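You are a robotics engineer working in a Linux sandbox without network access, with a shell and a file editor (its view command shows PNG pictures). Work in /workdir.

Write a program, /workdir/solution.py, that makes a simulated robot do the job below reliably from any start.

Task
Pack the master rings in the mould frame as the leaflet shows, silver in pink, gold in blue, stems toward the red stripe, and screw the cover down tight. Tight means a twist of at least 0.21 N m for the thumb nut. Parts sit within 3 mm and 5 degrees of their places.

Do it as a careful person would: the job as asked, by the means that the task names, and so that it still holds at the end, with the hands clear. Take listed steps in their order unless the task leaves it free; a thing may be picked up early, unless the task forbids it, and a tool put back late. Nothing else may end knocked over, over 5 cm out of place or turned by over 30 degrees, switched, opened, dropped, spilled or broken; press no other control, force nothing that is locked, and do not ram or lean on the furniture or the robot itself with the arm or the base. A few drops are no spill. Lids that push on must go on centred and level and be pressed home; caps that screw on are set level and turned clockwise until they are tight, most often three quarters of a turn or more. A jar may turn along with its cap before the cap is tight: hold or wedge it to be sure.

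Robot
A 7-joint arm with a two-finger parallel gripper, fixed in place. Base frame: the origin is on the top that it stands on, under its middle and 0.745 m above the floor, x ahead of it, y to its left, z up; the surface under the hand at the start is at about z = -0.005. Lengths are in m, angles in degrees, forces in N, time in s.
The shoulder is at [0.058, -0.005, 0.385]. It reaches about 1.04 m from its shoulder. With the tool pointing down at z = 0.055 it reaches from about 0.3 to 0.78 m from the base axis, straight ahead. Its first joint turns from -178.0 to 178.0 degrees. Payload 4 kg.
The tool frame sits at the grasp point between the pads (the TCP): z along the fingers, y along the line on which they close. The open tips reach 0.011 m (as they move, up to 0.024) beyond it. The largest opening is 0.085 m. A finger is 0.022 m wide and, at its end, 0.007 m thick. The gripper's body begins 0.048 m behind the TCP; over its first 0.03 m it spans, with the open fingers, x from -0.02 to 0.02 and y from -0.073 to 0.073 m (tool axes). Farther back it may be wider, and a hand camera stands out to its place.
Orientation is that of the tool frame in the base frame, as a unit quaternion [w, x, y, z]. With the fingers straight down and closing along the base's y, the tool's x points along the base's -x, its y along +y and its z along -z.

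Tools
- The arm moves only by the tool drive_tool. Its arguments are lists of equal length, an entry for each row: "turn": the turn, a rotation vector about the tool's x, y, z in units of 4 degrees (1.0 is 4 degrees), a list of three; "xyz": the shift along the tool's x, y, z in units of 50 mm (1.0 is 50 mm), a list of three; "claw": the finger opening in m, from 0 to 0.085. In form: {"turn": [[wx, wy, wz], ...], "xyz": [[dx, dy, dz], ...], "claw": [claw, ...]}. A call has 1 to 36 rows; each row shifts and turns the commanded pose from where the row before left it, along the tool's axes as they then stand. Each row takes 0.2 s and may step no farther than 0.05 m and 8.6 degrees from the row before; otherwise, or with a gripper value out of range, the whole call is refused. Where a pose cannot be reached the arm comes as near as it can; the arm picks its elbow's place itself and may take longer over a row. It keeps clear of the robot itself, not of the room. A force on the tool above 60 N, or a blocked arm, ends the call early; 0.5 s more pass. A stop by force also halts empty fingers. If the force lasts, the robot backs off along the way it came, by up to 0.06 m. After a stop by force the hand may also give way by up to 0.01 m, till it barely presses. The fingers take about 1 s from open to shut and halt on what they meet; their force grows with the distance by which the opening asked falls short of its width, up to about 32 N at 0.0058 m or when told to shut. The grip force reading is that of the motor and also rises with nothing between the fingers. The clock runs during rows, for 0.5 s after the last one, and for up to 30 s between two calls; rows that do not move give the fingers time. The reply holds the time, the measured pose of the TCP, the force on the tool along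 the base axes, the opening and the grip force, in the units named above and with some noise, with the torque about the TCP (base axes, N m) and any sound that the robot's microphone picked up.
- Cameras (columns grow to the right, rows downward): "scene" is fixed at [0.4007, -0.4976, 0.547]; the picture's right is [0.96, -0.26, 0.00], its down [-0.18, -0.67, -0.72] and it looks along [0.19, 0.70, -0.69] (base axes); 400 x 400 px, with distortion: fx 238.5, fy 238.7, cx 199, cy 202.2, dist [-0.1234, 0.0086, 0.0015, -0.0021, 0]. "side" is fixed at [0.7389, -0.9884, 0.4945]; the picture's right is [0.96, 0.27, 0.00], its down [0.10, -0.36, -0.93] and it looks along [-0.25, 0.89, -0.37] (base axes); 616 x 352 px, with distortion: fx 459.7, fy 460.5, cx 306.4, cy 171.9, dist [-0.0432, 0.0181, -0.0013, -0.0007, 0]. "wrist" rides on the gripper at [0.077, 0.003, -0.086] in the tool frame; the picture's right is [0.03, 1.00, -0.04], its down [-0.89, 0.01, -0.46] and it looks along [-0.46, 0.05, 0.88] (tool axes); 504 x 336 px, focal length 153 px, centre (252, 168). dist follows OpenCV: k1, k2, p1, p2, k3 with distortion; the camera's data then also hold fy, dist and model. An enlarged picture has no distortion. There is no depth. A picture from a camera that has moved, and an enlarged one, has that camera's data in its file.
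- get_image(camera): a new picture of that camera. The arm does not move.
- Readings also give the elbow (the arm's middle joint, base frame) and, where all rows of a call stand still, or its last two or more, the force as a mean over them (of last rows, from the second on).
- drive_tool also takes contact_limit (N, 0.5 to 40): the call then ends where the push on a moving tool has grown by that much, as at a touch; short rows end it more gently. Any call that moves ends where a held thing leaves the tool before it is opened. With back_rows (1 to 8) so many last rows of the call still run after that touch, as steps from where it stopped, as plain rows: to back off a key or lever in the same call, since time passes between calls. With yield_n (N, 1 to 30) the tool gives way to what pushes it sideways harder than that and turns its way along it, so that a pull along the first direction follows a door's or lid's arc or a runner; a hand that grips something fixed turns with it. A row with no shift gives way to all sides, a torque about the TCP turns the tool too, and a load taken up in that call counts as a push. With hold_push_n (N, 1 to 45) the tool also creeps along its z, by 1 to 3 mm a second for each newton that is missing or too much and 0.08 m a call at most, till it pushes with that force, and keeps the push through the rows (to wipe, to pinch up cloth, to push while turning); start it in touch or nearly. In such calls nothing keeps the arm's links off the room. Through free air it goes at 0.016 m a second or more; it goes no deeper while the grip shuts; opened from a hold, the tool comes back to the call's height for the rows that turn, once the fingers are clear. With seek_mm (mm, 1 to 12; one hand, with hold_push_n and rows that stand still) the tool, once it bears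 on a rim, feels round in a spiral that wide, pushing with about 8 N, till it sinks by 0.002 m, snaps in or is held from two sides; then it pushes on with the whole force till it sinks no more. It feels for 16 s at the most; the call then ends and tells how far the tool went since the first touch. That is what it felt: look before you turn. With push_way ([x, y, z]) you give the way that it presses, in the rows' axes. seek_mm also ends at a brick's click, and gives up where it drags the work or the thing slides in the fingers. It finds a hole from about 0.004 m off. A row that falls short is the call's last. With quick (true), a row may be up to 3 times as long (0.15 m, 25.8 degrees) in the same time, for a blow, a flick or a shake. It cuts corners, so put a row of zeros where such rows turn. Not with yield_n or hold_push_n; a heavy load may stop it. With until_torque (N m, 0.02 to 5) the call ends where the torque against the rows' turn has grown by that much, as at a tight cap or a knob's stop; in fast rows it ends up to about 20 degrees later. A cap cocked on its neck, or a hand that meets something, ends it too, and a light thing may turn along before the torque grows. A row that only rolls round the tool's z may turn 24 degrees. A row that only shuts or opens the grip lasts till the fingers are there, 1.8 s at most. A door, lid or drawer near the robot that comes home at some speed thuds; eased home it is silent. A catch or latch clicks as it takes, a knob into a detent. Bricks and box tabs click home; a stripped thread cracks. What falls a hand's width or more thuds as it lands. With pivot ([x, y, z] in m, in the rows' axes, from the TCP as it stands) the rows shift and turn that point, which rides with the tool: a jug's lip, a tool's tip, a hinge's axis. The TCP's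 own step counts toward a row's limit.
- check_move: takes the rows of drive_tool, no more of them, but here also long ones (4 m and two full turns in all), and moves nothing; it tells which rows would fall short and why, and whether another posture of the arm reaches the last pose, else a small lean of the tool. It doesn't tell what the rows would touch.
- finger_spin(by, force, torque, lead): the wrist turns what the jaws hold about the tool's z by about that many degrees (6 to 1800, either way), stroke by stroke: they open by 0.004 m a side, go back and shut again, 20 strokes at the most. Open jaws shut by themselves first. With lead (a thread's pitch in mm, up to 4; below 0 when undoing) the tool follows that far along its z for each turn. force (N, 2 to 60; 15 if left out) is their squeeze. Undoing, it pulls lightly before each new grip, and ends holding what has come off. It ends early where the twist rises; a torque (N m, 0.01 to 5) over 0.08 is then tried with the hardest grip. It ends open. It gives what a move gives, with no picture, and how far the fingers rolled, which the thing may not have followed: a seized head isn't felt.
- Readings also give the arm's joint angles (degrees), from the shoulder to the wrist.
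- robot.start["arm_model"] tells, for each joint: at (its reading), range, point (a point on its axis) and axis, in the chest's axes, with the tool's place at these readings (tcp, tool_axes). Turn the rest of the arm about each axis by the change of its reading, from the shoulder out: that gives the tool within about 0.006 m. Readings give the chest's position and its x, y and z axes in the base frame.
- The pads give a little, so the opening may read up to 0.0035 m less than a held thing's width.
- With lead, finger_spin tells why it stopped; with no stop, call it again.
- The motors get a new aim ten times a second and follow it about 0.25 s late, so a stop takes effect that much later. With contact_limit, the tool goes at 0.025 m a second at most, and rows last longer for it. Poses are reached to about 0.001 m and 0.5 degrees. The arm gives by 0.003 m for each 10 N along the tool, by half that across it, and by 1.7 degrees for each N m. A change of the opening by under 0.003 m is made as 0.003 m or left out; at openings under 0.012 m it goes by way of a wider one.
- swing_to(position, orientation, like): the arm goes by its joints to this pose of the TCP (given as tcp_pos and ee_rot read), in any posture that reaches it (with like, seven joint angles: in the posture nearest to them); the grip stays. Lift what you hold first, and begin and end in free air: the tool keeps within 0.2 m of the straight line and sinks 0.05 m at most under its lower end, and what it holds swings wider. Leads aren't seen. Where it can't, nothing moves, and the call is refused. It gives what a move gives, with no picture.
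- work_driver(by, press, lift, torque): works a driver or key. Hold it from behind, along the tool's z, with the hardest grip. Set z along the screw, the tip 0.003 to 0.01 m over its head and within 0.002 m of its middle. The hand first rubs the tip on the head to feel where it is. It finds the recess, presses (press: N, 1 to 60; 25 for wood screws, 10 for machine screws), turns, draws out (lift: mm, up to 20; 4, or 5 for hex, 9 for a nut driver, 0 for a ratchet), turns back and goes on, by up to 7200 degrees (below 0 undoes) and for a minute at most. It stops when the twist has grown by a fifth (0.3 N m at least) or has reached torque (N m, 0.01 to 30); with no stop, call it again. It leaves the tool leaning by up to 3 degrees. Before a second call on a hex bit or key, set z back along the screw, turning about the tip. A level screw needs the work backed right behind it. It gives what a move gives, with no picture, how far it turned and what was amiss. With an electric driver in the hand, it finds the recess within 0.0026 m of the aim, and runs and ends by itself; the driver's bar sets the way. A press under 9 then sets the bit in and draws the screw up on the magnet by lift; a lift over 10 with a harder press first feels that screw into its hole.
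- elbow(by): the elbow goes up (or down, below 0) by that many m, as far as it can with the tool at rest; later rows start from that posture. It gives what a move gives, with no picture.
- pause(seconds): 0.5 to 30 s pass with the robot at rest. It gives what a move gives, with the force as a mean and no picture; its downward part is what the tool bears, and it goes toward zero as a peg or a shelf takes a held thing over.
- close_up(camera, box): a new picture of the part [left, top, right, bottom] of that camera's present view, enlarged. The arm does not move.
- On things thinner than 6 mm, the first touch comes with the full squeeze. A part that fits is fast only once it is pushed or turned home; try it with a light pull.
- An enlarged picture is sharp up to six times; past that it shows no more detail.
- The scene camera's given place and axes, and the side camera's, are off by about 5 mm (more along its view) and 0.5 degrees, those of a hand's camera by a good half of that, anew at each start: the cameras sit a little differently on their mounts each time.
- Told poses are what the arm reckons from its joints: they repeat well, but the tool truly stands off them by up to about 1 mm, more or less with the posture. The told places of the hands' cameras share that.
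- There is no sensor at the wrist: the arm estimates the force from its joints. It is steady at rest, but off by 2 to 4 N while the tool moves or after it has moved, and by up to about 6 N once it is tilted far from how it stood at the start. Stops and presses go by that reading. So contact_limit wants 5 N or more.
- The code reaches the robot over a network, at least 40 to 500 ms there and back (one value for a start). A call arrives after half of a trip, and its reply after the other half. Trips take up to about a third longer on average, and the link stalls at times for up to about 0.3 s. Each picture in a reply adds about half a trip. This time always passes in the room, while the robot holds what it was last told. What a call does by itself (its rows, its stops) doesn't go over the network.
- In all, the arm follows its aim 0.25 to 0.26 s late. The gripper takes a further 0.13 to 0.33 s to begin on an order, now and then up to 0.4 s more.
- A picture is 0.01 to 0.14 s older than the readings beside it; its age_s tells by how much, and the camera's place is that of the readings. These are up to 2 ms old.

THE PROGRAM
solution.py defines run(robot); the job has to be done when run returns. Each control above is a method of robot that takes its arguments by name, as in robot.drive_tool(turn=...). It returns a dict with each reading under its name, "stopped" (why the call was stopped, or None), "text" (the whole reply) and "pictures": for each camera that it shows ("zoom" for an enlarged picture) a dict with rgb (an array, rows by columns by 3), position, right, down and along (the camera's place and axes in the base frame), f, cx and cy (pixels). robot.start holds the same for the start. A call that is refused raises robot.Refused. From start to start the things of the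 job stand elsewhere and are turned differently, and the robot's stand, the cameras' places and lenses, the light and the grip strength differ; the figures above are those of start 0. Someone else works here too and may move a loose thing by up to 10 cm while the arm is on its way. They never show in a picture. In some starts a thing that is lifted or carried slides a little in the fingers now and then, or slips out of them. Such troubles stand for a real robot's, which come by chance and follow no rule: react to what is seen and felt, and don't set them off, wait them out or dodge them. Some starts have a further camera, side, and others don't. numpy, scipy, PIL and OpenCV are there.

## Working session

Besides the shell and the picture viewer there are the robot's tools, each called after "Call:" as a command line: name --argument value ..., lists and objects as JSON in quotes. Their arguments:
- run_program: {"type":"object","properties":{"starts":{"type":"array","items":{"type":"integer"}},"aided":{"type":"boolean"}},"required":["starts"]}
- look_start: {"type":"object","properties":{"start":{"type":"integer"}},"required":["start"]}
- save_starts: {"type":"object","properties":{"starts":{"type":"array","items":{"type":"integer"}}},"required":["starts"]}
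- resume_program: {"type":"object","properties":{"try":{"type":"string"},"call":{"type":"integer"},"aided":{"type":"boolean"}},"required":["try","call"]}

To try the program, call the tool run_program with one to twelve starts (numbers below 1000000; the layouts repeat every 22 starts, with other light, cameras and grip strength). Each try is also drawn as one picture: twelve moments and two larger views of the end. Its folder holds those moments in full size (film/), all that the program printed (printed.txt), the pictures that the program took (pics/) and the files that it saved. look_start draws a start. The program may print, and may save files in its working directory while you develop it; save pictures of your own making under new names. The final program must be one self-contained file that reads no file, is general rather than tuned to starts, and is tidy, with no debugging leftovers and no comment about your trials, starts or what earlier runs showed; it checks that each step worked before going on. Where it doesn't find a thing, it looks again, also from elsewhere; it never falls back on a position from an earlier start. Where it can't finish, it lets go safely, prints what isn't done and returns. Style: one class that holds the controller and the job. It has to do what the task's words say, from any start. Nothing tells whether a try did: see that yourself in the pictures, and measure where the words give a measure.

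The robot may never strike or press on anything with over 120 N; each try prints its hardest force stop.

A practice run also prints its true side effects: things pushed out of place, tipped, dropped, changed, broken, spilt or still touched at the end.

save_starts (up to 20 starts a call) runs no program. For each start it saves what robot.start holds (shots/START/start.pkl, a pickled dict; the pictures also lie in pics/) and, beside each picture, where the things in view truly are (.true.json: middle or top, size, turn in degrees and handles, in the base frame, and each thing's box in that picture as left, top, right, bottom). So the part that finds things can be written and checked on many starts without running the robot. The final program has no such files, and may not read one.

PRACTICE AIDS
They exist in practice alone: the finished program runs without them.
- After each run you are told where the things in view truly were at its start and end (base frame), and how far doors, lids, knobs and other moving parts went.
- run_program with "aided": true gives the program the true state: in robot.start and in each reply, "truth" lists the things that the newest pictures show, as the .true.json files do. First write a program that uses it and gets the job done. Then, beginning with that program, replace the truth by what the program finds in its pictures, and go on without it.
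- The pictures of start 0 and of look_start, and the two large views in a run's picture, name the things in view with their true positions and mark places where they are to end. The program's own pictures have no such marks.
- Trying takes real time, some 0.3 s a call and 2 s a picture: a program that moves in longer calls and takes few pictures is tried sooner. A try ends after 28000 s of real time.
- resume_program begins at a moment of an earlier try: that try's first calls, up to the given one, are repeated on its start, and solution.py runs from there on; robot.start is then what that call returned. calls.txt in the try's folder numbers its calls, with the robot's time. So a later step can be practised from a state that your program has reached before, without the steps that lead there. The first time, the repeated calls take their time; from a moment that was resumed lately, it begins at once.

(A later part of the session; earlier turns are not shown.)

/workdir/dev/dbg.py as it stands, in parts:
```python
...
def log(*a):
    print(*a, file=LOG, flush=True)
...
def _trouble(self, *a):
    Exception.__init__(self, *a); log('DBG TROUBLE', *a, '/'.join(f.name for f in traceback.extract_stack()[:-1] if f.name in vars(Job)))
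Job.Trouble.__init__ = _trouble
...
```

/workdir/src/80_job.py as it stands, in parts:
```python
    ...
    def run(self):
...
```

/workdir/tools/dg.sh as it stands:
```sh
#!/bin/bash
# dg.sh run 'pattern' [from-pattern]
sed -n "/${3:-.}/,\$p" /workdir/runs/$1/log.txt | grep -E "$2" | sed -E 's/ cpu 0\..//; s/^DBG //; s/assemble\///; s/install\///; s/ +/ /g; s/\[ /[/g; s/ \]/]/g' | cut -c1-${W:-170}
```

```bash
cd /workdir; for s in 44 45 50 51 53 55; do echo "== $s"; tools/dg.sh 022_start$s 'TROUBLE|find_again|left the tool|heard|sound' | cut -c1-150; done
```

```text
== 44
#472 t732.2 fetch/pick/lift 5 [271.4 205.5 59.] q [44 45 0 136 1 -1 5] F [-2.3, -0.5, -1.0] M [0.0, -0.43, -0.01] gap 39.6 0.0 stopped in row 5: the h
TROUBLE the bed slipped out of the fingers run/run/fetch/pick/lift/move/follow/note
#475 t737.6 find_again/inspect/face/try_travel 2 [271.4 205.2 114.7] q [44 34 0 135 1 10 5] F [0.1, -0.8, -0.3] M [-0.04, -0.24, -0.02] gap 48.4 0.2 
#476 t740.1 find_again/inspect/face/try_travel/swing 0 [345.5 35.5 142.7] q [6 29 -1 136 1 16 27] F [-1.3, 0.1, -0.6] M [-0.14, -0.2, 0.02] gap 48.4 0
#477 t742.5 find_again/inspect/face/try_travel/swing 0 [301.7 -138.1 169.1] q [-31 23 -1 136 1 21 49] F [-0.9, 1.6, 0.0] M [-0.22, -0.01, 0.08] gap 48
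#478 t743.7 find_again/inspect/face/try_travel/swing/rest 0 {'seconds': 0.5} [301.7 -137.8 169.] q [-30 23 -1 136 1 21 49] F [-1.0, 1.6, 0.0] M [-0.23
#479 t744.7 find_again/inspect/face/try_travel 2 [301.5 -137.8 169.] q [-31 23 -1 136 0 21 49] F [-0.1, 0.6, 0.4] M [-0.12, -0.14, 0.03] gap 48.4 0.0 
#480 shot 125 find_again/inspect/sight/look
#481 t746.6 find_again/inspect/face/try_travel 2 [301.6 -137.9 169.] q [-31 23 -1 136 0 21 50] F [-0.2, 0.6, 0.3] M [-0.12, -0.14, 0.03] gap 48.4 0.1 
#482 t749.3 find_again/inspect/face/try_travel/swing 0 [232.2 -192.1 173.1] q [-42 28 1 127 6 40 12] F [-0.8, 0.2, -1.0] M [0.05, -0.11, 0.21] gap 48.
#483 t750.5 find_again/inspect/face/try_travel/swing/rest 0 {'seconds': 0.5} [232.4 -191.9 173.1] q [-42 28 1 127 6 40 12] F [-0.7, 0.2, -1.0] M [0.05
#484 t751.5 find_again/inspect/face/try_travel 2 [232.4 -192. 173.1] q [-42 28 1 127 6 40 12] F [-0.7, -0.1, -1.1] M [0.06, 0.03, 0.16] gap 48.4 0.0 
#485 shot 126 find_again/inspect/sight/look
find_again base True [332.8 -129.3 7.4] 57.2 cpu 1.6
#486 t752.9 find_again/inspect/face/try_travel 2 [232.4 -192. 173.1] q [-42 28 1 127 6 40 12] F [-0.7, -0.1, -1.1] M [0.07, 0.03, 0.17] gap 48.4 0.0 
#487 t755.8 find_again/inspect/face/try_travel/swing 0 [328.2 -47.5 152.2] q [-6 30 1 129 4 31 -28] F [-1.3, -1.9, 0.4] M [0.1, -0.29, -0.02] gap 48.4
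#488 t758.6 find_again/inspect/face/try_travel/swing 0 [315.4 130.6 134.5] q [29 32 2 131 0 22 -67] F [0.1, -1.7, -0.6] M [0.21, -0.17, 0.12] gap 48.4
#489 t761.5 find_again/inspect/face/try_travel/swing 0 [193.8 269.8 120.2] q [64 33 1 134 -3 13 -107] F [-2.2, -1.5, 0.2] M [0.21, -0.34, 0.17] gap 48
#490 t762.6 find_again/inspect/face/try_travel/swing/rest 0 {'seconds': 0.5} [194.2 269.8 120.3] q [64 33 1 134 -3 13 -107] F [-2.2, -1.5, 0.3] M [0.2
#491 t763.6 find_again/inspect/face/try_travel 2 [194.2 269.8 120.3] q [64 33 1 134 -3 13 -107] F [-2.2, -1.5, 0.2] M [0.18, -0.3, 0.18] gap 48.4 0.1 
#492 shot 127 find_again/inspect/sight/look
#493 t765.4 find_again/inspect/face/try_travel 4 [264. 196. 105.5] q [44 36 0 138 4 7 -94] F [-3.1, 0.0, 0.6] M [-0.18, -0.43, 0.14] gap 48.4 0.0 
#494 shot 128 find_again/inspect/sight/look
find_again bed True [262. 193.1 5.4] -42.5
#514 t798.2 place/close_in/face/try_travel/swing 0 [328.8 166.2 122.6] q [32 34 3 131 -10 16 52] F [-2.4, 1.2, 0.2] M [-0.22, -0.45, 0.22] gap 38.4 0.
TROUBLE the bed slipped out of the fingers run/run/place/close_in/face/try_travel/swing/note
#517 t802.5 find_again/inspect/face/try_travel 2 [328.3 165.7 132.4] q [33 32 3 131 -9 18 52] F [-2.0, -0.2, -0.5] M [-0.03, -0.43, -0.04] gap 47.6 0.
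#518 t804.8 find_again/inspect/face/try_travel/swing 0 [399.3 -0.1 148.2] q [-3 29 -2 133 -2 11 72] F [-1.2, 0.2, 0.2] M [-0.07, -0.16, 0.09] gap 47.6
#519 t807.1 find_again/inspect/face/try_travel/swing 0 [370. -187.9 169.2] q [-37 26 -5 135 2 4 95] F [-1.9, 0.6, -1.5] M [-0.2, -0.36, -0.03] gap 47.
#520 t808.3 find_again/inspect/face/try_travel/swing/rest 0 {'seconds': 0.5} [369.8 -187.5 169.3] q [-37 26 -5 136 2 4 95] F [-2.0, 0.6, -1.4] M [-0.1
#521 t809.3 find_again/inspect/face/try_travel 2 [369.8 -187.5 168.1] q [-37 26 -5 136 2 4 95] F [-2.0, 0.1, -1.3] M [-0.01, -0.38, 0.1] gap 47.6 0.0 
#522 shot 132 find_again/inspect/sight/look
#523 t811.4 find_again/inspect/face/try_travel 2 [369.9 -187.5 168.2] q [-37 26 -5 136 2 4 95] F [-2.0, 0.1, -1.4] M [-0.01, -0.42, 0.12] gap 47.6 0.1
#524 t813.9 find_again/inspect/face/try_travel/swing 0 [220.8 -265.6 215.4] q [-73 14 -4 138 -29 19 115] F [-2.5, 1.1, 1.3] M [0.06, -0.35, 0.09] gap 
#525 t815.2 find_again/inspect/face/try_travel/swing/rest 0 {'seconds': 0.5} [221. -265.6 215.3] q [-73 14 -4 138 -29 19 115] F [-2.7, 0.6, 1.1] M [0.
#526 t816.2 find_again/inspect/face/try_travel 2 [221. -265.6 215.4] q [-73 14 -4 138 -29 19 115] F [-2.8, 0.7, 1.1] M [0.1, -0.38, 0.12] gap 47.6 0.0
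#527 shot 133 find_again/inspect/sight/look
find_again base True [332.6 -129.4 7.4] 57.1 cpu 1.9
#528 t817.7 find_again/inspect/face/try_travel 2 [221. -265.6 215.3] q [-73 14 -4 138 -29 19 115] F [-2.8, 0.7, 1.1] M [0.09, -0.39, 0.1] gap 47.6 0.0
#529 t820.5 find_again/inspect/face/try_travel/swing 0 [316.7 -128.1 187.4] q [-37 20 -1 136 -22 23 79] F [-2.0, -1.5, 0.9] M [0.09, -0.51, 0.25] gap 
#530 t823.3 find_again/inspect/face/try_travel/swing 0 [321.1 16.6 162.9] q [-4 26 -2 133 -10 28 38] F [-0.5, -2.1, -0.1] M [0.31, -0.4, 0.14] gap 47.
#531 t826.1 find_again/inspect/face/try_travel/swing 0 [263.3 121.5 142.8] q [30 32 0 131 0 32 0] F [0.6, -2.9, 0.0] M [0.36, 0.12, 0.08] gap 47.6 0.0
#532 t827.2 find_again/inspect/face/try_travel/swing/rest 0 {'seconds': 0.5} [263.6 121.4 143.] q [30 32 0 131 -1 32 0] F [0.6, -2.9, 0.1] M [0.37, 0.
#533 t828.2 find_again/inspect/face/try_travel 2 [263.1 122.7 142.9] q [31 32 0 131 0 32 0] F [0.4, -2.1, 0.3] M [0.28, 0.01, 0.07] gap 47.6 0.1 
#534 shot 134 find_again/inspect/sight/look
#535 t829.7 find_again/inspect/face/try_travel 2 [263.1 122.7 142.9] q [31 32 0 131 0 32 0] F [0.4, -2.1, 0.3] M [0.26, 0.01, 0.06] gap 47.6 0.1 
#536 t835.5 find_again/inspect/face/try_travel/swing 0 [303.6 19. 121.9] q [8 36 -2 131 12 28 97] F [-3.0, 0.3, -1.4] M [-0.15, -0.32, 0.25] gap 47.6 
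#537 t836.7 find_again/inspect/face/try_travel/swing/rest 0 {'seconds': 0.5} [303.6 19. 121.9] q [8 36 -2 131 12 28 96] F [-3.1, 0.5, -1.4] M [-0.18, 
#538 t837.7 find_again/inspect/face/try_travel 2 [304.6 19.3 121.9] q [9 36 -2 131 13 28 96] F [-1.5, 0.4, -1.8] M [-0.2, -0.11, 0.13] gap 47.6 0.1 
#539 shot 135 find_again/inspect/sight/look
find_again bed True [306.7 133.7 6.] -16.2
TROUBLE the ring does not go in run/run/place
#742 t1129.7 find_again/inspect/face/try_travel 2 [311.7 -150.4 108.3] q [-31 38 1 128 -1 23 -1] F [-0.7, 0.9, -0.6] M [-0.16, -0.1, -0.04] gap 21.1 4
#743 t1133.1 find_again/inspect/face/try_travel/swing 0 [302.3 -137.9 169.3] q [-30 23 -1 136 1 21 48] F [-1.3, -0.9, -0.7] M [-0.03, -0.44, 0.13] gap
#744 t1134.2 find_again/inspect/face/try_travel/swing/rest 0 {'seconds': 0.5} [302.2 -137.9 169.1] q [-30 23 -1 136 1 21 48] F [-1.3, -0.9, -0.7] M [-
#745 t1135.2 find_again/inspect/face/try_travel 2 [301.5 -138.1 169.5] q [-32 23 -2 136 1 21 49] F [-2.3, -0.9, -0.1] M [0.28, -0.42, 0.17] gap 21.1 4
#746 shot 162 find_again/inspect/sight/look
#747 t1137.0 find_again/inspect/face/try_travel 2 [301.6 -138.2 169.5] q [-32 23 -2 136 1 21 49] F [-2.4, -0.8, -0.2] M [0.28, -0.42, 0.2] gap 21.1 44
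#748 t1139.5 find_again/inspect/face/try_travel/swing 0 [271.4 -200.9 190.8] q [-52 19 -2 137 -13 20 82] F [-0.4, 0.3, 0.5] M [0.06, 0.02, 0.17] gap 2
#749 t1142.0 find_again/inspect/face/try_travel/swing 0 [221.3 -265.3 215.7] q [-74 14 -6 138 -28 19 114] F [-0.7, 2.0, 0.4] M [-0.24, -0.02, 0.03] ga
#750 t1143.2 find_again/inspect/face/try_travel/swing/rest 0 {'seconds': 0.5} [221.4 -265.1 215.7] q [-74 14 -6 138 -28 19 114] F [-0.7, 2.0, 0.4] M [
#751 t1144.2 find_again/inspect/face/try_travel 2 [221.1 -265.7 215.6] q [-74 14 -6 138 -28 19 114] F [-1.8, 0.6, 0.4] M [-0.12, -0.25, 0.2] gap 21.1 
#752 shot 163 find_again/inspect/sight/look
find_again base True [332.5 -129.2 7.4] 57.0 cpu 1.3
TROUBLE the ring does not go in run/run/place
#903 t1346.6 find_again/inspect/face/try_travel 3 [265.8 190.9 96.9] q [22 41 -4 131 -35 22 -22] F [-2.0, 1.3, -1.9] M [-0.06, -0.24, 0.08] gap 26.0 0
#904 t1348.6 find_again/inspect/face/try_travel/swing 0 [331.4 68.5 180.4] q [-1 28 -2 125 -18 41 -11] F [-3.0, 0.6, -1.4] M [-0.03, -0.37, 0.09] gap 
#905 t1350.5 find_again/inspect/face/try_travel/swing 0 [290.6 -106.6 269.7] q [-25 15 1 120 -1 60 0] F [-1.6, -0.9, -0.3] M [0.15, -0.07, 0.24] gap 2
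#906 t1351.6 find_again/inspect/face/try_travel/swing/rest 0 {'seconds': 0.5} [291.1 -106.6 269.5] q [-25 15 1 120 0 60 0] F [-1.7, -0.6, 0.2] M [0.05
#907 t1352.7 find_again/inspect/face/try_travel 2 [291.6 -105. 269.5] q [-24 15 1 120 0 60 -1] F [-1.2, -1.2, 0.4] M [0.07, -0.15, 0.13] gap 26.0 0.0 
#908 shot 179 find_again/inspect/sight/look
#909 t1355.1 find_again/inspect/face/try_travel 5 [231.7 -193.1 172.1] q [-39 28 6 127 3 40 17] F [-1.5, -1.0, 0.7] M [0.22, -0.15, 0.21] gap 26.0 0.1
#910 shot 180 find_again/inspect/sight/look
find_again base True [332.7 -129.5 7.4] 57.2 cpu 1.3
#911 t1356.5 find_again/inspect/face/try_travel 2 [231.9 -192.9 172.4] q [-39 28 6 127 3 40 16] F [-1.5, -1.0, 0.7] M [0.2, -0.15, 0.2] gap 26.0 0.0 
#912 t1359.4 find_again/inspect/face/try_travel/swing 0 [328.2 -50.8 149.5] q [-5 30 4 129 2 30 -25] F [-2.1, 1.0, -0.5] M [-0.1, -0.41, 0.27] gap 26.
#913 t1362.4 find_again/inspect/face/try_travel/swing 0 [317. 128.5 130.6] q [29 32 1 131 2 21 -68] F [-0.4, -2.8, 0.5] M [0.35, -0.26, 0.11] gap 26.0
#914 t1365.3 find_again/inspect/face/try_travel/swing 0 [194.1 269.5 114.8] q [64 34 1 134 -2 12 -107] F [-1.8, -1.1, 1.2] M [0.17, -0.47, 0.31] gap 2
#915 t1366.4 find_again/inspect/face/try_travel/swing/rest 0 {'seconds': 0.5} [194.5 269.6 115.] q [64 34 1 134 -2 12 -107] F [-1.9, -1.1, 1.2] M [0.1
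#916 t1367.4 find_again/inspect/face/try_travel 2 [194.3 268.8 115.5] q [64 34 1 134 -2 11 -107] F [-1.4, -0.8, 0.8] M [0.08, -0.33, 0.2] gap 26.0 0.1
#917 shot 181 find_again/inspect/sight/look
#918 t1369.2 find_again/inspect/face/try_travel 4 [262.9 196.8 97.3] q [43 37 -1 137 4 6 -94] F [-3.3, 0.4, 0.8] M [-0.11, -0.41, 0.23] gap 26.0 0.0 
#919 shot 182 find_again/inspect/sight/look
find_again ring True [260.8 195.1 0.6] 60.0
#948 t1409.0 place/close_in/face/try_travel/swing 0 [335.9 -4.7 138.6] q [-1 29 -1 136 3 16 -34] F [-2.5, 0.1, -1.3] M [-0.04, -0.36, 0.17] gap 0.0 34
TROUBLE the ring slipped out of the fingers run/run/place/close_in/face/try_travel/swing/note
#951 t1414.1 find_again/inspect/face/try_travel 6 [317.9 -118.9 243.2] q [-29 12 -5 129 2 39 -2] F [-1.0, -0.2, 0.1] M [-0.01, -0.16, 0.2] gap 26.0 0.
#952 shot 186 find_again/inspect/sight/look
#953 t1415.9 find_again/inspect/face/try_travel 2 [317.9 -118.6 242.9] q [-29 12 -5 129 2 39 -3] F [-1.1, -0.3, 0.2] M [0.0, -0.17, 0.2] gap 26.0 0.0 
#954 t1417.5 find_again/inspect/face/try_travel/swing 0 [232.1 -192.5 172.8] q [-42 28 2 126 6 40 13] F [-0.8, -0.3, -0.6] M [0.06, 0.02, 0.26] gap 26
#955 t1418.6 find_again/inspect/face/try_travel/swing/rest 0 {'seconds': 0.5} [232.6 -192.3 173.1] q [-42 28 1 126 6 40 13] F [-0.4, 0.1, 0.0] M [-0.0
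#956 t1419.6 find_again/inspect/face/try_travel 2 [232.6 -192.3 173.1] q [-42 28 1 126 6 40 13] F [-0.4, 0.2, 0.0] M [-0.05, 0.01, 0.29] gap 26.0 0.0 
#957 shot 187 find_again/inspect/sight/look
find_again base True [332.7 -129.4 7.4] 57.2 cpu 1.1
#958 t1421.0 find_again/inspect/face/try_travel 2 [232.6 -192.3 173.1] q [-42 28 1 126 6 40 13] F [-0.4, 0.2, 0.0] M [-0.04, 0.0, 0.27] gap 26.0 0.1 
#959 t1422.8 find_again/inspect/face/try_travel/swing 0 [273.1 -94.3 153.3] q [-21 30 1 132 3 33 6] F [-2.7, -2.5, -0.7] M [0.2, -0.47, 0.14] gap 26.0
#960 t1425.3 find_again/inspect/face/try_travel/swing 0 [267. 0.1 137.8] q [-1 32 -1 136 1 28 -1] F [-0.5, -0.5, 0.1] M [0.06, -0.06, 0.31] gap 26.0 0
#961 t1426.4 find_again/inspect/face/try_travel/swing/rest 0 {'seconds': 0.5} [267. 0. 137.8] q [-1 32 -1 136 1 28 -1] F [-0.5, -0.4, 0.1] M [0.05, -0
#962 t1428.2 find_again/inspect/face/try_travel 2 [266.1 -0.2 137.8] q [-1 31 -1 136 1 27 -1] F [-0.4, -0.3, 0.2] M [0.02, 0.06, 0.25] gap 26.0 0.1 
#963 shot 188 find_again/inspect/sight/look
#964 t1430.2 find_again/inspect/face/try_travel 4 [266.5 97.4 118.5] q [17 36 -4 133 -4 26 -13] F [-1.1, -2.4, -0.9] M [0.2, -0.28, 0.13] gap 26.0 0.1
#965 shot 189 find_again/inspect/sight/look
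find_again ring True [342.2 16.8 -0.2] 177.1
TROUBLE the frame is not where it was run/run/confirm
#1013 t1501.8 find_again/inspect/face/try_travel 4 [232.7 -192.4 174.1] q [-42 28 2 126 6 40 13] F [-1.5, -1.2, 0.1] M [0.32, -0.24, 0.2] gap 6.0 0.0 
#1014 shot 197 find_again/inspect/sight/look
#1015 t1504.6 find_again/inspect/face/try_travel 7 [320.4 -6.6 171.8] q [-11 29 -5 126 -4 40 -16] F [0.4, -1.6, -0.1] M [0.17, 0.0, 0.26] gap 6.0 0.0 
#1016 shot 198 find_again/inspect/sight/look
find_again base True [332.4 -129.8 7.4] 57.2
#1017 t1506.6 find_again/inspect/face/try_travel 5 [251.3 -111. 155.7] q [-31 29 0 133 -1 33 0] F [0.8, -1.9, 0.3] M [0.34, 0.13, 0.32] gap 6.0 0.1 
#1018 shot 199 find_again/inspect/sight/look
#1019 t1508.1 find_again/inspect/face/try_travel 3 [205.3 -179.1 137.6] q [-43 32 4 132 4 30 11] F [-1.3, 0.8, 0.9] M [-0.07, -0.07, 0.23] gap 6.0 0.0
#1020 shot 200 find_again/inspect/sight/look
find_again ring True [307.3 -148.9 17.8] 57.9
TROUBLE the frame is not where it was run/run/confirm
#1040 t1537.7 find_again/inspect/face/try_travel 4 [231.9 -192.7 173.6] q [-40 28 4 126 4 40 15] F [-1.9, -0.2, -1.4] M [0.13, -0.2, 0.23] gap 6.0 0.0
#1041 shot 202 find_again/inspect/sight/look
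#1042 t1540.3 find_again/inspect/face/try_travel 7 [320.8 -6.1 171.8] q [-9 28 -3 126 -5 40 -15] F [-1.6, -0.8, -0.2] M [0.12, -0.28, 0.16] gap 6.0 0.
#1043 shot 203 find_again/inspect/sight/look
find_again base True [332.5 -129.8 7.4] 57.2
#1044 t1542.2 find_again/inspect/face/try_travel 5 [249.7 -111.3 154.1] q [-30 29 2 133 -2 33 2] F [-2.0, 0.6, -0.2] M [0.02, -0.22, 0.24] gap 6.0 0.0
#1045 shot 204 find_again/inspect/sight/look
#1046 t1544.0 find_again/inspect/face/try_travel 3 [205.7 -179. 136.7] q [-42 32 5 133 3 30 13] F [-0.5, -0.4, -1.2] M [0.18, -0.02, 0.15] gap 6.0 0.0
#1047 shot 205 find_again/inspect/sight/look
find_again ring True [307.4 -148.8 17.8] 57.9
TROUBLE the fingers do not get round the ring run/run/fetch/pick
#1069 t1579.2 find_again/inspect/face/try_travel 5 [345.4 -19.4 147.4] q [-3 28 1 136 0 17 -22] F [-0.1, -1.3, -0.5] M [0.18, -0.23, 0.06] gap 32.3 0.
#1070 shot 208 find_again/inspect/sight/look
#1071 t1581.5 find_again/inspect/face/try_travel 2 [344.3 -19.9 147.4] q [-3 28 1 136 0 17 -21] F [-0.1, -1.5, -0.9] M [0.37, -0.11, 0.08] gap 32.3 0.
#1072 t1585.7 find_again/inspect/face/try_travel/swing 0 [312.5 -153.1 179.8] q [-38 21 -2 137 -14 18 47] F [-1.8, 1.0, -0.3] M [-0.09, -0.18, 0.16] g
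#1073 t1590.0 find_again/inspect/face/try_travel/swing 0 [220.6 -265.8 215.2] q [-74 14 -5 138 -29 19 115] F [0.8, -0.8, -0.6] M [0.35, 0.1, 0.15] gap
#1074 t1591.1 find_again/inspect/face/try_travel/swing/rest 0 {'seconds': 0.5} [220.7 -265.7 215.2] q [-74 14 -5 138 -29 19 115] F [0.8, -0.9, -0.7] M
< truncated lines 135-758 >
..., -0.2] gap 30.7 0.0 
#673 t1053.5 find_again/inspect/face/try_travel/swing 0 [516.8 -270.5 168.7] q [-31 44 0 86 0 49 55] F [-0.1, -0.8, 0.3] M [-0.05, 0.04, -0.07] gap 30
#674 t1054.7 find_again/inspect/face/try_travel/swing/rest 0 {'seconds': 0.5} [516.8 -270.5 169.1] q [-31 44 0 87 0 49 56] F [-0.1, -0.8, 0.3] M [-0.0
#675 t1055.7 find_again/inspect/face/try_travel 2 [517.3 -269.8 168.1] q [-31 44 0 87 0 48 55] F [0.2, -0.8, 0.6] M [0.07, 0.07, -0.03] gap 30.7 0.1 
#676 shot 164 find_again/inspect/sight/look
find_again base True [501.1 -165.2 9.8] -29.5 cpu 1.3
#677 t1060.2 find_again/inspect/face/try_travel 6 [399.1 -178.8 121.3] q [-28 38 -1 119 1 24 53] F [1.0, -1.0, 0.7] M [0.12, -0.01, -0.19] gap 30.7 0.
#678 shot 165 find_again/inspect/sight/look
#679 t1064.1 find_again/inspect/face/try_travel 2 [399.3 -179.2 121.2] q [-28 38 -1 119 1 24 53] F [1.1, -1.0, 0.6] M [0.13, -0.01, -0.19] gap 30.7 0.
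#680 t1067.0 find_again/inspect/face/try_travel/swing 0 [501. -185.2 115.4] q [-23 53 -1 82 2 60 93] F [-1.6, -1.6, 1.0] M [0.04, -0.3, -0.17] gap 30.
#681 t1068.2 find_again/inspect/face/try_travel/swing/rest 0 {'seconds': 0.5} [500.9 -185.4 115.6] q [-23 53 -1 82 2 60 93] F [-1.6, -1.5, 1.0] M [0.0
#682 t1069.3 find_again/inspect/face/try_travel 2 [501. -185.2 116.7] q [-23 53 -1 82 2 60 93] F [-1.1, -0.9, 0.7] M [-0.01, -0.14, -0.16] gap 30.7 0.
#683 shot 166 find_again/inspect/sight/look
#684 t1071.6 find_again/inspect/face/try_travel 4 [403.1 -213.2 136.2] q [-30 44 0 99 3 52 100] F [0.1, -1.2, 0.3] M [0.19, -0.07, -0.14] gap 30.7 0.1
#685 shot 167 find_again/inspect/sight/look
#686 t1073.9 find_again/inspect/face/try_travel 4 [434.6 -124.2 130.2] q [-19 44 -1 100 1 50 89] F [-0.9, -1.1, 1.3] M [0.04, -0.24, -0.14] gap 30.7 0
#687 shot 168 find_again/inspect/sight/look
find_again ring True [488. -140.9 27.6] -30.4 cpu 5.9
TROUBLE the fingers do not get round the ring run/run/fetch/pick
#706 t1100.5 find_again/inspect/face/try_travel 8 [457.1 -267.4 274.7] q [-36 30 -3 91 2 59 102] F [-0.5, 0.1, -0.8] M [-0.06, -0.08, -0.21] gap 30.7 
#707 shot 171 find_again/inspect/sight/look
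#708 t1102.5 find_again/inspect/face/try_travel 2 [457.1 -267.7 274.3] q [-36 30 -2 91 2 59 102] F [-0.3, 0.1, -0.8] M [-0.15, -0.01, -0.24] gap 30.7 
#709 t1105.8 find_again/inspect/face/try_travel/swing 0 [516.8 -270.2 168.7] q [-30 44 1 86 -1 49 56] F [-0.5, -1.4, 1.9] M [0.19, -0.14, 0.03] gap 30
#710 t1107.0 find_again/inspect/face/try_travel/swing/rest 0 {'seconds': 0.5} [516.8 -270.2 168.9] q [-30 44 1 86 -1 49 56] F [-0.4, -1.5, 1.9] M [0.2
#711 t1108.0 find_again/inspect/face/try_travel 2 [517.7 -270.4 168.1] q [-30 44 1 87 -1 48 56] F [-0.4, 0.0, 1.1] M [0.04, -0.2, -0.14] gap 30.7 0.0 
#712 shot 172 find_again/inspect/sight/look
find_again base True [501.2 -165.3 9.8] -29.5 cpu 1.4
#713 t1112.5 find_again/inspect/face/try_travel 6 [398.7 -178.4 122.1] q [-28 37 0 119 0 24 54] F [2.1, -0.2, 0.2] M [0.0, 0.29, -0.17] gap 30.7 0.2 
#714 shot 173 find_again/inspect/sight/look
#715 t1116.7 find_again/inspect/face/try_travel 2 [398.9 -178.6 121.9] q [-28 38 0 119 0 24 54] F [2.2, -0.4, 0.1] M [-0.02, 0.3, -0.17] gap 30.7 0.2 
#716 t1119.5 find_again/inspect/face/try_travel/swing 0 [500.6 -184.9 116.1] q [-22 53 -1 82 2 60 93] F [-1.0, -0.9, 0.8] M [0.04, -0.2, -0.2] gap 30.
#717 t1120.7 find_again/inspect/face/try_travel/swing/rest 0 {'seconds': 0.5} [500.6 -185.1 116.3] q [-22 53 -1 82 2 60 93] F [-1.0, -0.8, 0.8] M [0.0
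#718 t1121.8 find_again/inspect/face/try_travel 2 [501.1 -185.4 115.8] q [-23 53 -1 82 2 60 93] F [-0.9, -0.9, 1.3] M [0.07, -0.19, -0.2] gap 30.7 0.1
#719 shot 174 find_again/inspect/sight/look
#720 t1124.0 find_again/inspect/face/try_travel 4 [402.6 -213.2 137.2] q [-30 44 1 99 3 52 100] F [0.4, 0.2, 0.8] M [-0.01, -0.03, -0.07] gap 30.7 0.0
#721 shot 175 find_again/inspect/sight/look
#722 t1126.4 find_again/inspect/face/try_travel 4 [436.1 -123.4 130.5] q [-19 44 -1 100 1 50 89] F [-0.7, -0.6, 1.0] M [0.12, -0.07, -0.19] gap 30.7 0
#723 shot 176 find_again/inspect/sight/look
find_again ring True [488. -140.8 27.2] -30.5 cpu 6.3
TROUBLE the fingers do not get round the ring run/run/fetch/pick
#737 t1146.3 find_again/inspect/face/try_travel 7 [457.5 -266.7 274.1] q [-37 30 -4 92 2 58 102] F [0.7, -0.4, 0.6] M [-0.04, 0.15, -0.21] gap 30.7 0.
#738 shot 179 find_again/inspect/sight/look
#739 t1148.4 find_again/inspect/face/try_travel 2 [457.5 -266.7 274.2] q [-37 30 -4 92 2 58 102] F [0.7, -0.4, 0.6] M [-0.04, 0.15, -0.21] gap 30.7 0.
#740 t1151.8 find_again/inspect/face/try_travel/swing 0 [518.3 -269.7 168.] q [-30 45 1 87 -1 49 56] F [-0.8, -0.3, 1.2] M [-0.09, -0.14, -0.01] gap 3
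#741 t1152.9 find_again/inspect/face/try_travel/swing/rest 0 {'seconds': 0.5} [518.2 -269.7 167.8] q [-30 45 1 87 -1 49 56] F [-0.7, -0.7, 1.0] M [-0.
#742 t1154.2 find_again/inspect/face/try_travel 2 [516.3 -270.2 169.1] q [-30 44 1 87 -1 49 56] F [-1.2, -0.3, 0.0] M [0.07, -0.41, -0.14] gap 30.7 0.
#743 shot 180 find_again/inspect/sight/look
find_again base True [501.1 -165.2 9.8] -29.5 cpu 1.3
#744 t1158.7 find_again/inspect/face/try_travel 6 [399.5 -179.2 121.1] q [-28 38 0 119 0 23 54] F [1.2, -0.3, 1.4] M [0.09, 0.15, -0.02] gap 30.7 0.1 
#745 shot 181 find_again/inspect/sight/look
#746 t1162.7 find_again/inspect/face/try_travel 2 [399.5 -179.5 120.9] q [-28 38 0 119 0 24 54] F [1.3, -0.4, 1.3] M [0.11, 0.19, -0.04] gap 30.7 0.0 
#747 t1166.3 find_again/inspect/face/try_travel/swing 0 [501.1 -184.5 115.5] q [-22 53 0 82 1 60 93] F [0.5, -0.8, 1.6] M [0.03, -0.06, -0.22] gap 30.
#748 t1167.5 find_again/inspect/face/try_travel/swing/rest 0 {'seconds': 0.5} [501.1 -184.5 115.5] q [-22 53 0 82 1 60 93] F [0.6, -0.7, 1.5] M [0.03,
#749 t1168.6 find_again/inspect/face/try_travel 2 [500.7 -186. 116.6] q [-23 53 0 82 1 60 94] F [0.8, -0.5, 0.9] M [0.03, 0.09, -0.22] gap 30.7 0.0 
#750 shot 182 find_again/inspect/sight/look
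#751 t1170.8 find_again/inspect/face/try_travel 4 [402.9 -213. 137.1] q [-30 44 0 99 4 52 99] F [0.7, 0.2, 1.4] M [-0.04, -0.04, -0.14] gap 30.7 0.1 
#752 shot 183 find_again/inspect/sight/look
#753 t1173.2 find_again/inspect/face/try_travel 4 [435. -124. 130.2] q [-18 44 0 100 1 50 90] F [-1.0, -1.6, 1.7] M [0.04, -0.28, -0.3] gap 30.7 0.0 
#754 shot 184 find_again/inspect/sight/look
find_again ring True [488. -140.7 27.5] -30.4 cpu 6.2
TROUBLE the fingers do not get round the ring run/run/fetch/pick
#768 t1192.8 find_again/inspect/face/try_travel 7 [457.8 -266.8 274.8] q [-36 30 -3 91 2 59 102] F [0.9, -0.4, -0.1] M [-0.01, 0.0, -0.16] gap 30.7 0.
#769 shot 187 find_again/inspect/sight/look
#770 t1195.0 find_again/inspect/face/try_travel 2 [457.9 -266.8 274.3] q [-36 30 -3 91 2 59 102] F [0.7, -0.5, 0.0] M [0.0, 0.03, -0.24] gap 30.7 0.0 
#771 t1198.2 find_again/inspect/face/try_travel/swing 0 [517.7 -269.7 168.7] q [-31 44 0 87 0 49 55] F [-0.7, -0.2, 1.2] M [-0.08, -0.23, -0.14] gap 3
#772 t1199.4 find_again/inspect/face/try_travel/swing/rest 0 {'seconds': 0.5} [517.6 -269.7 169.1] q [-31 44 0 87 0 49 55] F [-0.7, -0.1, 1.2] M [-0.1
#773 t1200.5 find_again/inspect/face/try_travel 2 [516.5 -270.6 167.7] q [-31 44 0 87 0 49 56] F [-0.2, 0.1, 1.1] M [0.02, 0.02, -0.08] gap 30.7 0.1 
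#774 shot 188 find_again/inspect/sight/look
find_again base True [501.2 -165.1 9.8] -29.5 cpu 1.4
#775 t1205.1 find_again/inspect/face/try_travel 6 [398.7 -180.1 121.] q [-29 38 -1 119 1 23 54] F [-0.7, -0.2, 0.5] M [0.04, -0.19, -0.18] gap 30.7 0.
#776 shot 189 find_again/inspect/sight/look
#777 t1209.3 find_again/inspect/face/try_travel 2 [398.9 -180.4 120.9] q [-29 38 -1 119 1 23 54] F [-0.5, -0.3, 0.4] M [0.04, -0.16, -0.18] gap 30.7 0
#778 t1212.1 find_again/inspect/face/try_travel/swing 0 [500.4 -184.5 116.5] q [-22 53 0 82 1 60 93] F [-0.5, -0.9, 1.4] M [-0.02, -0.17, -0.25] gap 3
#779 t1213.3 find_again/inspect/face/try_travel/swing/rest 0 {'seconds': 0.5} [500.4 -184.6 116.4] q [-22 53 0 82 1 60 93] F [-0.4, -0.8, 1.5] M [-0.0
#780 t1214.4 find_again/inspect/face/try_travel 2 [500.9 -185.5 115.2] q [-22 53 0 82 1 60 93] F [0.0, -0.5, 2.1] M [-0.14, -0.08, -0.05] gap 30.7 0.2
#781 shot 190 find_again/inspect/sight/look
#782 t1216.5 find_again/inspect/face/try_travel 4 [401.9 -212.7 136.8] q [-30 44 0 99 4 51 99] F [0.3, -0.7, 0.7] M [0.15, -0.11, -0.08] gap 30.7 0.0 
#783 shot 191 find_again/inspect/sight/look
#784 t1218.8 find_again/inspect/face/try_travel 4 [436.1 -124.6 130.3] q [-18 44 0 100 1 51 90] F [-0.9, -1.5, 1.7] M [0.07, -0.16, -0.23] gap 30.7 0.
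#785 shot 192 find_again/inspect/sight/look
find_again ring True [488. -140.7 28.] -30.1 cpu 6.3
TROUBLE the fingers do not get round the ring run/run/fetch/pick
#799 t1238.0 find_again/inspect/face/try_travel 7 [457.7 -267.5 275.4] q [-36 30 -2 91 2 58 102] F [0.1, 0.2, 0.6] M [-0.02, 0.1, -0.1] gap 30.7 0.1 
#800 shot 195 find_again/inspect/sight/look
#801 t1240.0 find_again/inspect/face/try_travel 2 [457.9 -267.1 275.] q [-35 30 -2 91 2 58 102] F [0.1, 0.1, 0.6] M [-0.01, 0.09, -0.11] gap 30.7 0.0 
#802 t1243.3 find_again/inspect/face/try_travel/swing 0 [517.3 -270.1 168.2] q [-30 44 0 87 0 49 55] F [0.2, -0.6, 0.8] M [0.06, 0.08, -0.13] gap 30.7
#803 t1244.5 find_again/inspect/face/try_travel/swing/rest 0 {'seconds': 0.5} [517.1 -270.3 168.5] q [-30 44 0 87 0 49 55] F [0.2, -0.7, 0.8] M [0.08,
#804 t1245.5 find_again/inspect/face/try_travel 2 [517.6 -269.7 168.4] q [-31 44 0 87 0 48 55] F [0.6, -0.9, 0.5] M [0.03, 0.11, -0.2] gap 30.7 0.1 
#805 shot 196 find_again/inspect/sight/look
find_again base True [501.2 -165. 9.8] -29.5 cpu 1.3
#806 t1250.0 find_again/inspect/face/try_travel 6 [397.9 -179.7 122.7] q [-29 37 -1 118 1 24 54] F [-0.3, -1.0, 0.4] M [0.18, -0.14, -0.14] gap 30.7 0
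#807 shot 197 find_again/inspect/sight/look
#808 t1254.6 find_again/inspect/face/try_travel 4 [490.7 -133.6 103.] q [-17 44 0 106 0 30 45] F [-0.1, 0.2, 1.2] M [-0.19, -0.09, -0.22] gap 30.7 0.0
#809 shot 198 find_again/inspect/sight/look
#810 t1257.1 find_again/inspect/face/try_travel 4 [398.3 -180.2 136.] q [-29 36 -1 118 2 26 54] F [0.4, 0.9, 0.5] M [-0.14, 0.05, -0.2] gap 30.7 0.0 
#811 shot 199 find_again/inspect/sight/look
#812 t1259.2 find_again/inspect/face/try_travel 3 [364.8 -105. 125.9] q [-19 33 0 130 0 17 46] F [-1.0, -1.5, 0.9] M [0.04, -0.3, -0.04] gap 30.7 0.0 
#813 shot 200 find_again/inspect/sight/look
find_again ring True [487.9 -140.8 28.2] -30.5 cpu 6.4
TROUBLE the fingers do not get round the ring run/run/fetch/pick
#826 t1278.2 find_again/inspect/face/try_travel 7 [457.1 -267.4 274.1] q [-37 30 -4 92 2 58 102] F [-0.1, 0.2, -0.1] M [-0.12, -0.04, -0.05] gap 30.7 
#827 shot 203 find_again/inspect/sight/look
#828 t1280.2 find_again/inspect/face/try_travel 2 [457.4 -267.1 274.] q [-37 30 -4 92 2 58 101] F [-0.3, 0.0, -0.1] M [-0.09, -0.05, -0.04] gap 30.7 0
#829 t1283.4 find_again/inspect/face/try_travel/swing 0 [517.2 -270.4 168.8] q [-31 44 0 87 0 49 55] F [-1.0, 0.7, 1.5] M [-0.17, -0.07, -0.21] gap 30
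#830 t1284.6 find_again/inspect/face/try_travel/swing/rest 0 {'seconds': 0.5} [517.2 -270.4 168.4] q [-31 44 0 87 0 49 55] F [-0.9, 0.6, 1.4] M [-0.15
#831 t1285.7 find_again/inspect/face/try_travel 2 [517.1 -270.6 168.5] q [-31 44 0 87 0 49 55] F [-0.6, 0.0, 0.9] M [-0.08, -0.19, -0.21] gap 30.7 0.0
#832 shot 204 find_again/inspect/sight/look
find_again base True [501.1 -165.2 9.8] -29.6 cpu 1.4
#833 t1290.1 find_again/inspect/face/try_travel 6 [398. -179.7 120.6] q [-28 38 -1 119 2 23 54] F [1.5, -0.3, 0.7] M [0.04, 0.2, -0.13] gap 30.7 0.1 
#834 shot 205 find_again/inspect/sight/look
#835 t1294.2 find_again/inspect/face/try_travel 2 [398.2 -180. 120.5] q [-29 38 -1 119 1 23 54] F [1.7, -0.5, 0.7] M [0.07, 0.2, -0.12] gap 30.7 0.0 
#836 t1297.0 find_again/inspect/face/try_travel/swing 0 [500.3 -185.2 116.] q [-22 53 0 82 2 60 93] F [-1.2, -1.3, 2.0] M [0.17, -0.34, -0.2] gap 30.7
#837 t1298.2 find_again/inspect/face/try_travel/swing/rest 0 {'seconds': 0.5} [500.3 -185.4 116.3] q [-22 53 0 82 2 60 93] F [-1.2, -1.2, 2.0] M [0.16
#838 t1299.3 find_again/inspect/face/try_travel 2 [500.8 -186. 114.9] q [-23 53 0 82 2 60 93] F [-1.2, -1.0, 2.0] M [-0.1, -0.18, -0.14] gap 30.7 0.0 
#839 shot 206 find_again/inspect/sight/look
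#840 t1301.4 find_again/inspect/face/try_travel 4 [402.7 -213.2 137.5] q [-29 44 1 99 3 51 100] F [-0.2, -1.0, 0.9] M [0.05, 0.02, -0.17] gap 30.7 0.1
#841 shot 207 find_again/inspect/sight/look
#842 t1304.0 find_again/inspect/face/try_travel 4 [434.8 -123. 130.4] q [-19 44 -1 100 1 51 89] F [-1.7, -0.8, 0.2] M [0.0, -0.41, -0.25] gap 30.7 0.0
#843 shot 208 find_again/inspect/sight/look
find_again ring True [488. -140.8 28.] -30.7 cpu 6.1
TROUBLE the fingers do not get round the ring run/run/fetch/pick
#861 t1329.5 find_again/inspect/face/try_travel 7 [457.2 -267.1 274.2] q [-38 30 -6 91 4 58 100] F [0.5, -0.4, 0.4] M [0.04, 0.03, -0.08] gap 30.7 0.1
#862 shot 211 find_again/inspect/sight/look
#863 t1331.5 find_again/inspect/face/try_travel 2 [457.3 -267. 274.1] q [-38 30 -6 91 4 58 100] F [0.5, -0.5, 0.4] M [0.03, 0.02, -0.07] gap 30.7 0.1 
#864 t1334.7 find_again/inspect/face/try_travel/swing 0 [517.5 -270.1 169.] q [-30 44 0 87 -1 48 56] F [-0.1, 0.3, 2.1] M [-0.09, 0.0, -0.06] gap 30.7
#865 t1335.8 find_again/inspect/face/try_travel/swing/rest 0 {'seconds': 0.5} [517.2 -270.2 169.] q [-30 44 0 87 -1 48 56] F [0.0, 0.4, 2.0] M [-0.09,
#866 t1336.9 find_again/inspect/face/try_travel 2 [517. -270.2 167.5] q [-30 45 1 86 0 49 55] F [-0.2, 0.9, 2.5] M [-0.14, 0.0, -0.05] gap 30.7 0.0 
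#867 shot 212 find_again/inspect/sight/look
find_again base True [501.2 -165.1 9.8] -29.5 cpu 1.3
#868 t1341.5 find_again/inspect/face/try_travel 6 [398.9 -179.7 121.7] q [-28 38 0 119 1 24 54] F [1.0, -0.4, 0.8] M [0.09, 0.08, -0.15] gap 30.7 0.1 
#869 shot 213 find_again/inspect/sight/look
#870 t1345.5 find_again/inspect/face/try_travel 2 [399. -179.9 121.6] q [-28 38 0 118 1 24 54] F [0.9, -0.4, 0.5] M [0.11, 0.0, -0.23] gap 30.7 0.0 
#871 t1348.3 find_again/inspect/face/try_travel/swing 0 [500.6 -184.9 116.5] q [-22 53 0 82 1 60 93] F [-1.4, -1.9, 1.3] M [0.13, -0.29, -0.23] gap 30
#872 t1349.5 find_again/inspect/face/try_travel/swing/rest 0 {'seconds': 0.5} [500.5 -185. 116.5] q [-22 53 0 82 1 60 93] F [-1.4, -1.7, 1.3] M [0.12,
#873 t1350.5 find_again/inspect/face/try_travel 2 [500.5 -184.9 115.2] q [-23 53 0 82 1 60 93] F [-1.0, -1.6, 1.7] M [0.14, -0.25, -0.18] gap 30.7 0.1
#874 shot 214 find_again/inspect/sight/look
#875 t1352.7 find_again/inspect/face/try_travel 4 [403.1 -213.1 138.1] q [-30 44 0 99 4 52 99] F [0.8, -1.3, 0.8] M [0.13, 0.07, -0.24] gap 30.7 0.1 
#876 shot 215 find_again/inspect/sight/look
#877 t1355.0 find_again/inspect/face/try_travel 4 [435.6 -123.9 129.7] q [-19 44 -1 100 1 50 89] F [0.0, -1.6, 1.9] M [0.04, -0.23, -0.21] gap 30.7 0.
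#878 shot 216 find_again/inspect/sight/look
find_again ring True [488. -140.5 28.3] -30.6 cpu 6.1
TROUBLE the fingers do not get round the ring run/run/fetch/pick
== 55
```

```bash
cd /workdir && sed -i 's/| cut -c1-${W:-170}$/| cut -c1-${W:-170} | head -${N:-50}/' tools/dg.sh && cat > tools/tr.py <<'E'
# tr.py run...: compact list of troubles
import sys,re,glob
for d in sorted(x for a in sys.argv[1:] for x in glob.glob(f'/workdir/runs/{a}*')):
    out=[];n=0
    for l in open(d+'/log.txt'):
        m=re.match(r'#(\d+)',l)
        if m: n=m[1]
        if l.startswith('DBG TROUBLE'): out.append(f"#{n} "+l[12:].rsplit(' ',1)[0].replace('the ',''))
        if l.startswith('Traceback'): out.append('CRASH')
        if 'force on the tool' in l or 'blocked' in l: out.append(f'#{n} FORCE')
    print(d.split('/')[-1],'; '.join(out))
E
python3 tools/tr.py 022; grep -o 'stopped in row [0-9]*: .\{0,40\}' runs/022_start44/log.txt | sed 's/row [0-9]*//' | sort | uniq -c
```

```text
022_start44 #158 FORCE; #161 FORCE; #300 FORCE; #343 FORCE; #383 FORCE; #434 FORCE; #443 FORCE; #446 FORCE; #472 bed slipped out of fingers; #514 bed slipped out of fingers; #594 FORCE; #600 FORCE; #603 FORCE; #650 FORCE; #662 FORCE; #669 FORCE; #680 FORCE; #686 FORCE; #694 FORCE; #705 FORCE; #712 FORCE; #721 FORCE; #726 FORCE; #730 FORCE; #739 FORCE; #740 ring does not go in; #768 FORCE; #779 FORCE; #789 FORCE; #798 FORCE; #805 FORCE; #818 FORCE; #829 FORCE; #841 FORCE; #854 FORCE; #864 FORCE; #876 FORCE; #887 FORCE; #888 ring does not go in; #948 ring slipped out of fingers; #994 FORCE; #1000 FORCE; #1003 FORCE; #1010 frame is not where it was; #1027 FORCE; #1030 FORCE; #1037 frame is not where it was; #1059 FORCE; #1063 FORCE; #1066 FORCE; #1066 fingers do not get round ring; #1087 FORCE; #1090 FORCE;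 #1094 frame is not where it was; #1120 FORCE; #1123 FORCE; #1169 FORCE; #1177 FORCE; #1190 FORCE; #1201 FORCE; #1208 FORCE; #1214 FORCE; #1217 FORCE; #1224 frame is not where it was; #1244 FORCE; #1247 FORCE; #1254 frame is not where it was; #1281 FORCE; #1285 FORCE; #1289 FORCE; #1289 fingers do not get round ring; #1313 FORCE; #1316 FORCE; #1354 FORCE; #1360 FORCE; #1363 FORCE; #1366 FORCE; #1431 pad slipped out of fingers; #1484 FORCE; #1490 FORCE; #1493 FORCE; #1532 FORCE; #1579 FORCE; #1721 FORCE; #1734 FORCE; #1747 FORCE; #1760 FORCE; #1773 FORCE; #1781 FORCE; #1790 FORCE; #1798 FORCE; #1803 FORCE; #1812 FORCE; #1825 FORCE; #1835 FORCE; #1836 nut does not go in; #1866 FORCE; #1878 FORCE; #1891 FORCE; #1897 FORCE; #1902 FORCE; #1911 FORCE; #1916 FORCE
022_start45 #159 FORCE; #162 FORCE; #296 FORCE; #333 FORCE; #367 FORCE; #413 FORCE; #419 FORCE; #422 FORCE; #458 FORCE; #464 FORCE; #467 FORCE; #503 FORCE; #509 FORCE; #512 FORCE; #555 FORCE; #561 FORCE; #564 FORCE; #611 FORCE; #617 FORCE; #620 FORCE; #673 FORCE; #679 FORCE; #682 FORCE; #725 FORCE; #729 FORCE; #738 FORCE; #743 FORCE; #750 FORCE; #755 FORCE; #764 FORCE; #772 FORCE; #777 FORCE; #785 FORCE; #798 FORCE; #804 FORCE; #805 cover does not go in; #836 FORCE; #840 FORCE; #850 cover does not sit in its place; #898 cover does not sit in its place; #948 base is not where it was; #1011 base is not where it was; #1036 base is not where it was; #1105 base is not where it was; #1130 base is not where it was; #1196 base is not where it was
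022_start50 #160 FORCE; #163 FORCE; #307 FORCE; #344 FORCE; #385 FORCE; #394 FORCE; #405 FORCE; #415 FORCE; #422 FORCE; #429 FORCE; #442 FORCE; #454 FORCE; #460 FORCE; #466 FORCE; #474 FORCE; #487 frame slipped out of fingers; #545 FORCE; #545 bed slipped out of fingers; #568 FORCE; #571 FORCE; #605 bed slipped out of fingers; #653 bed slipped out of fingers; #731 FORCE; #737 FORCE; #740 FORCE; #776 FORCE; #781 FORCE; #789 FORCE; #794 FORCE; #803 FORCE; #811 FORCE; #819 FORCE; #832 FORCE; #838 FORCE; #851 FORCE; #857 FORCE; #870 FORCE; #871 ring does not go in; #899 FORCE; #912 FORCE; #925 FORCE; #938 FORCE; #951 FORCE; #964 FORCE; #977 FORCE; #990 FORCE; #1003 FORCE; #1016 FORCE; #1029 FORCE; #1042 FORCE; #1043 ring does not go in; #1123 FORCE; #1132 FORCE; #1137 FORCE; #1145 ring slipped out of fingers; #1169 FORCE; #1172 FORCE; #1212 FORCE; #1217 FORCE; #1223 FORCE; #1226 FORCE; #1230 ring does not sit in its place; #1257 FORCE; #1260 FORCE; #1264 ring does not sit in its place; #1317 FORCE; #1324 FORCE; #1330 FORCE; #1333 FORCE; #1336 FORCE; #1339 FORCE; #1343 ring does not sit in its place; #1373 FORCE; #1376 FORCE; #1379 FORCE; #1419 FORCE; #1425 FORCE; #1428 FORCE; #1468 FORCE; #1474 FORCE; #1477 FORCE; #1527 FORCE; #1584 FORCE; #1731 FORCE
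022_start51 #153 FORCE; #156 FORCE; #293 FORCE; #325 FORCE; #358 FORCE; #400 bed slipped out of fingers; #429 FORCE; #432 FORCE; #435 FORCE; #438 FORCE; #441 FORCE; #482 FORCE; #488 FORCE; #491 FORCE; #536 FORCE; #546 FORCE; #549 FORCE; #591 FORCE; #600 FORCE; #610 FORCE; #613 FORCE; #655 FORCE; #661 FORCE; #664 FORCE; #737 FORCE; #743 FORCE; #746 FORCE; #785 FORCE; #821 FORCE; #962 FORCE
022_start53 #161 FORCE; #164 FORCE; #306 FORCE; #346 FORCE; #384 FORCE; #397 FORCE; #429 bed slipped out of fingers; #513 FORCE; #519 FORCE; #522 FORCE; #566 FORCE; #572 FORCE; #575 FORCE; #611 FORCE; #618 FORCE; #630 ring slipped out of fingers; #667 FORCE; #667 fingers do not get round ring; #703 fingers do not get round ring; #734 FORCE; #734 fingers do not get round ring; #765 FORCE; #765 fingers do not get round ring; #796 FORCE; #796 fingers do not get round ring; #823 fingers do not get round ring; #858 FORCE; #858 fingers do not get round ring; #888 fingers do not get round ring
022_start55 #157 FORCE; #160 FORCE; #309 FORCE; #342 FORCE; #377 FORCE; #420 FORCE; #426 FORCE; #429 FORCE; #461 FORCE; #467 FORCE; #470 FORCE; #504 FORCE; #513 FORCE; #520 FORCE; #527 FORCE; #534 FORCE; #541 FORCE; #550 FORCE; #555 FORCE; #566 FORCE; #579 FORCE; #585 FORCE; #588 FORCE; #624 FORCE; #630 FORCE; #633 FORCE; #669 FORCE; #675 FORCE; #678 FORCE; #715 FORCE; #721 FORCE; #724 FORCE; #758 FORCE; #803 FORCE; #943 FORCE
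     85 stopped in : the force on the tool changed by as much
      4 stopped in : the force on the tool passed its limit a
      1 stopped in : the held thing left the tool; the comman
      4 stopped in : the torque grew by the amount asked; the
```

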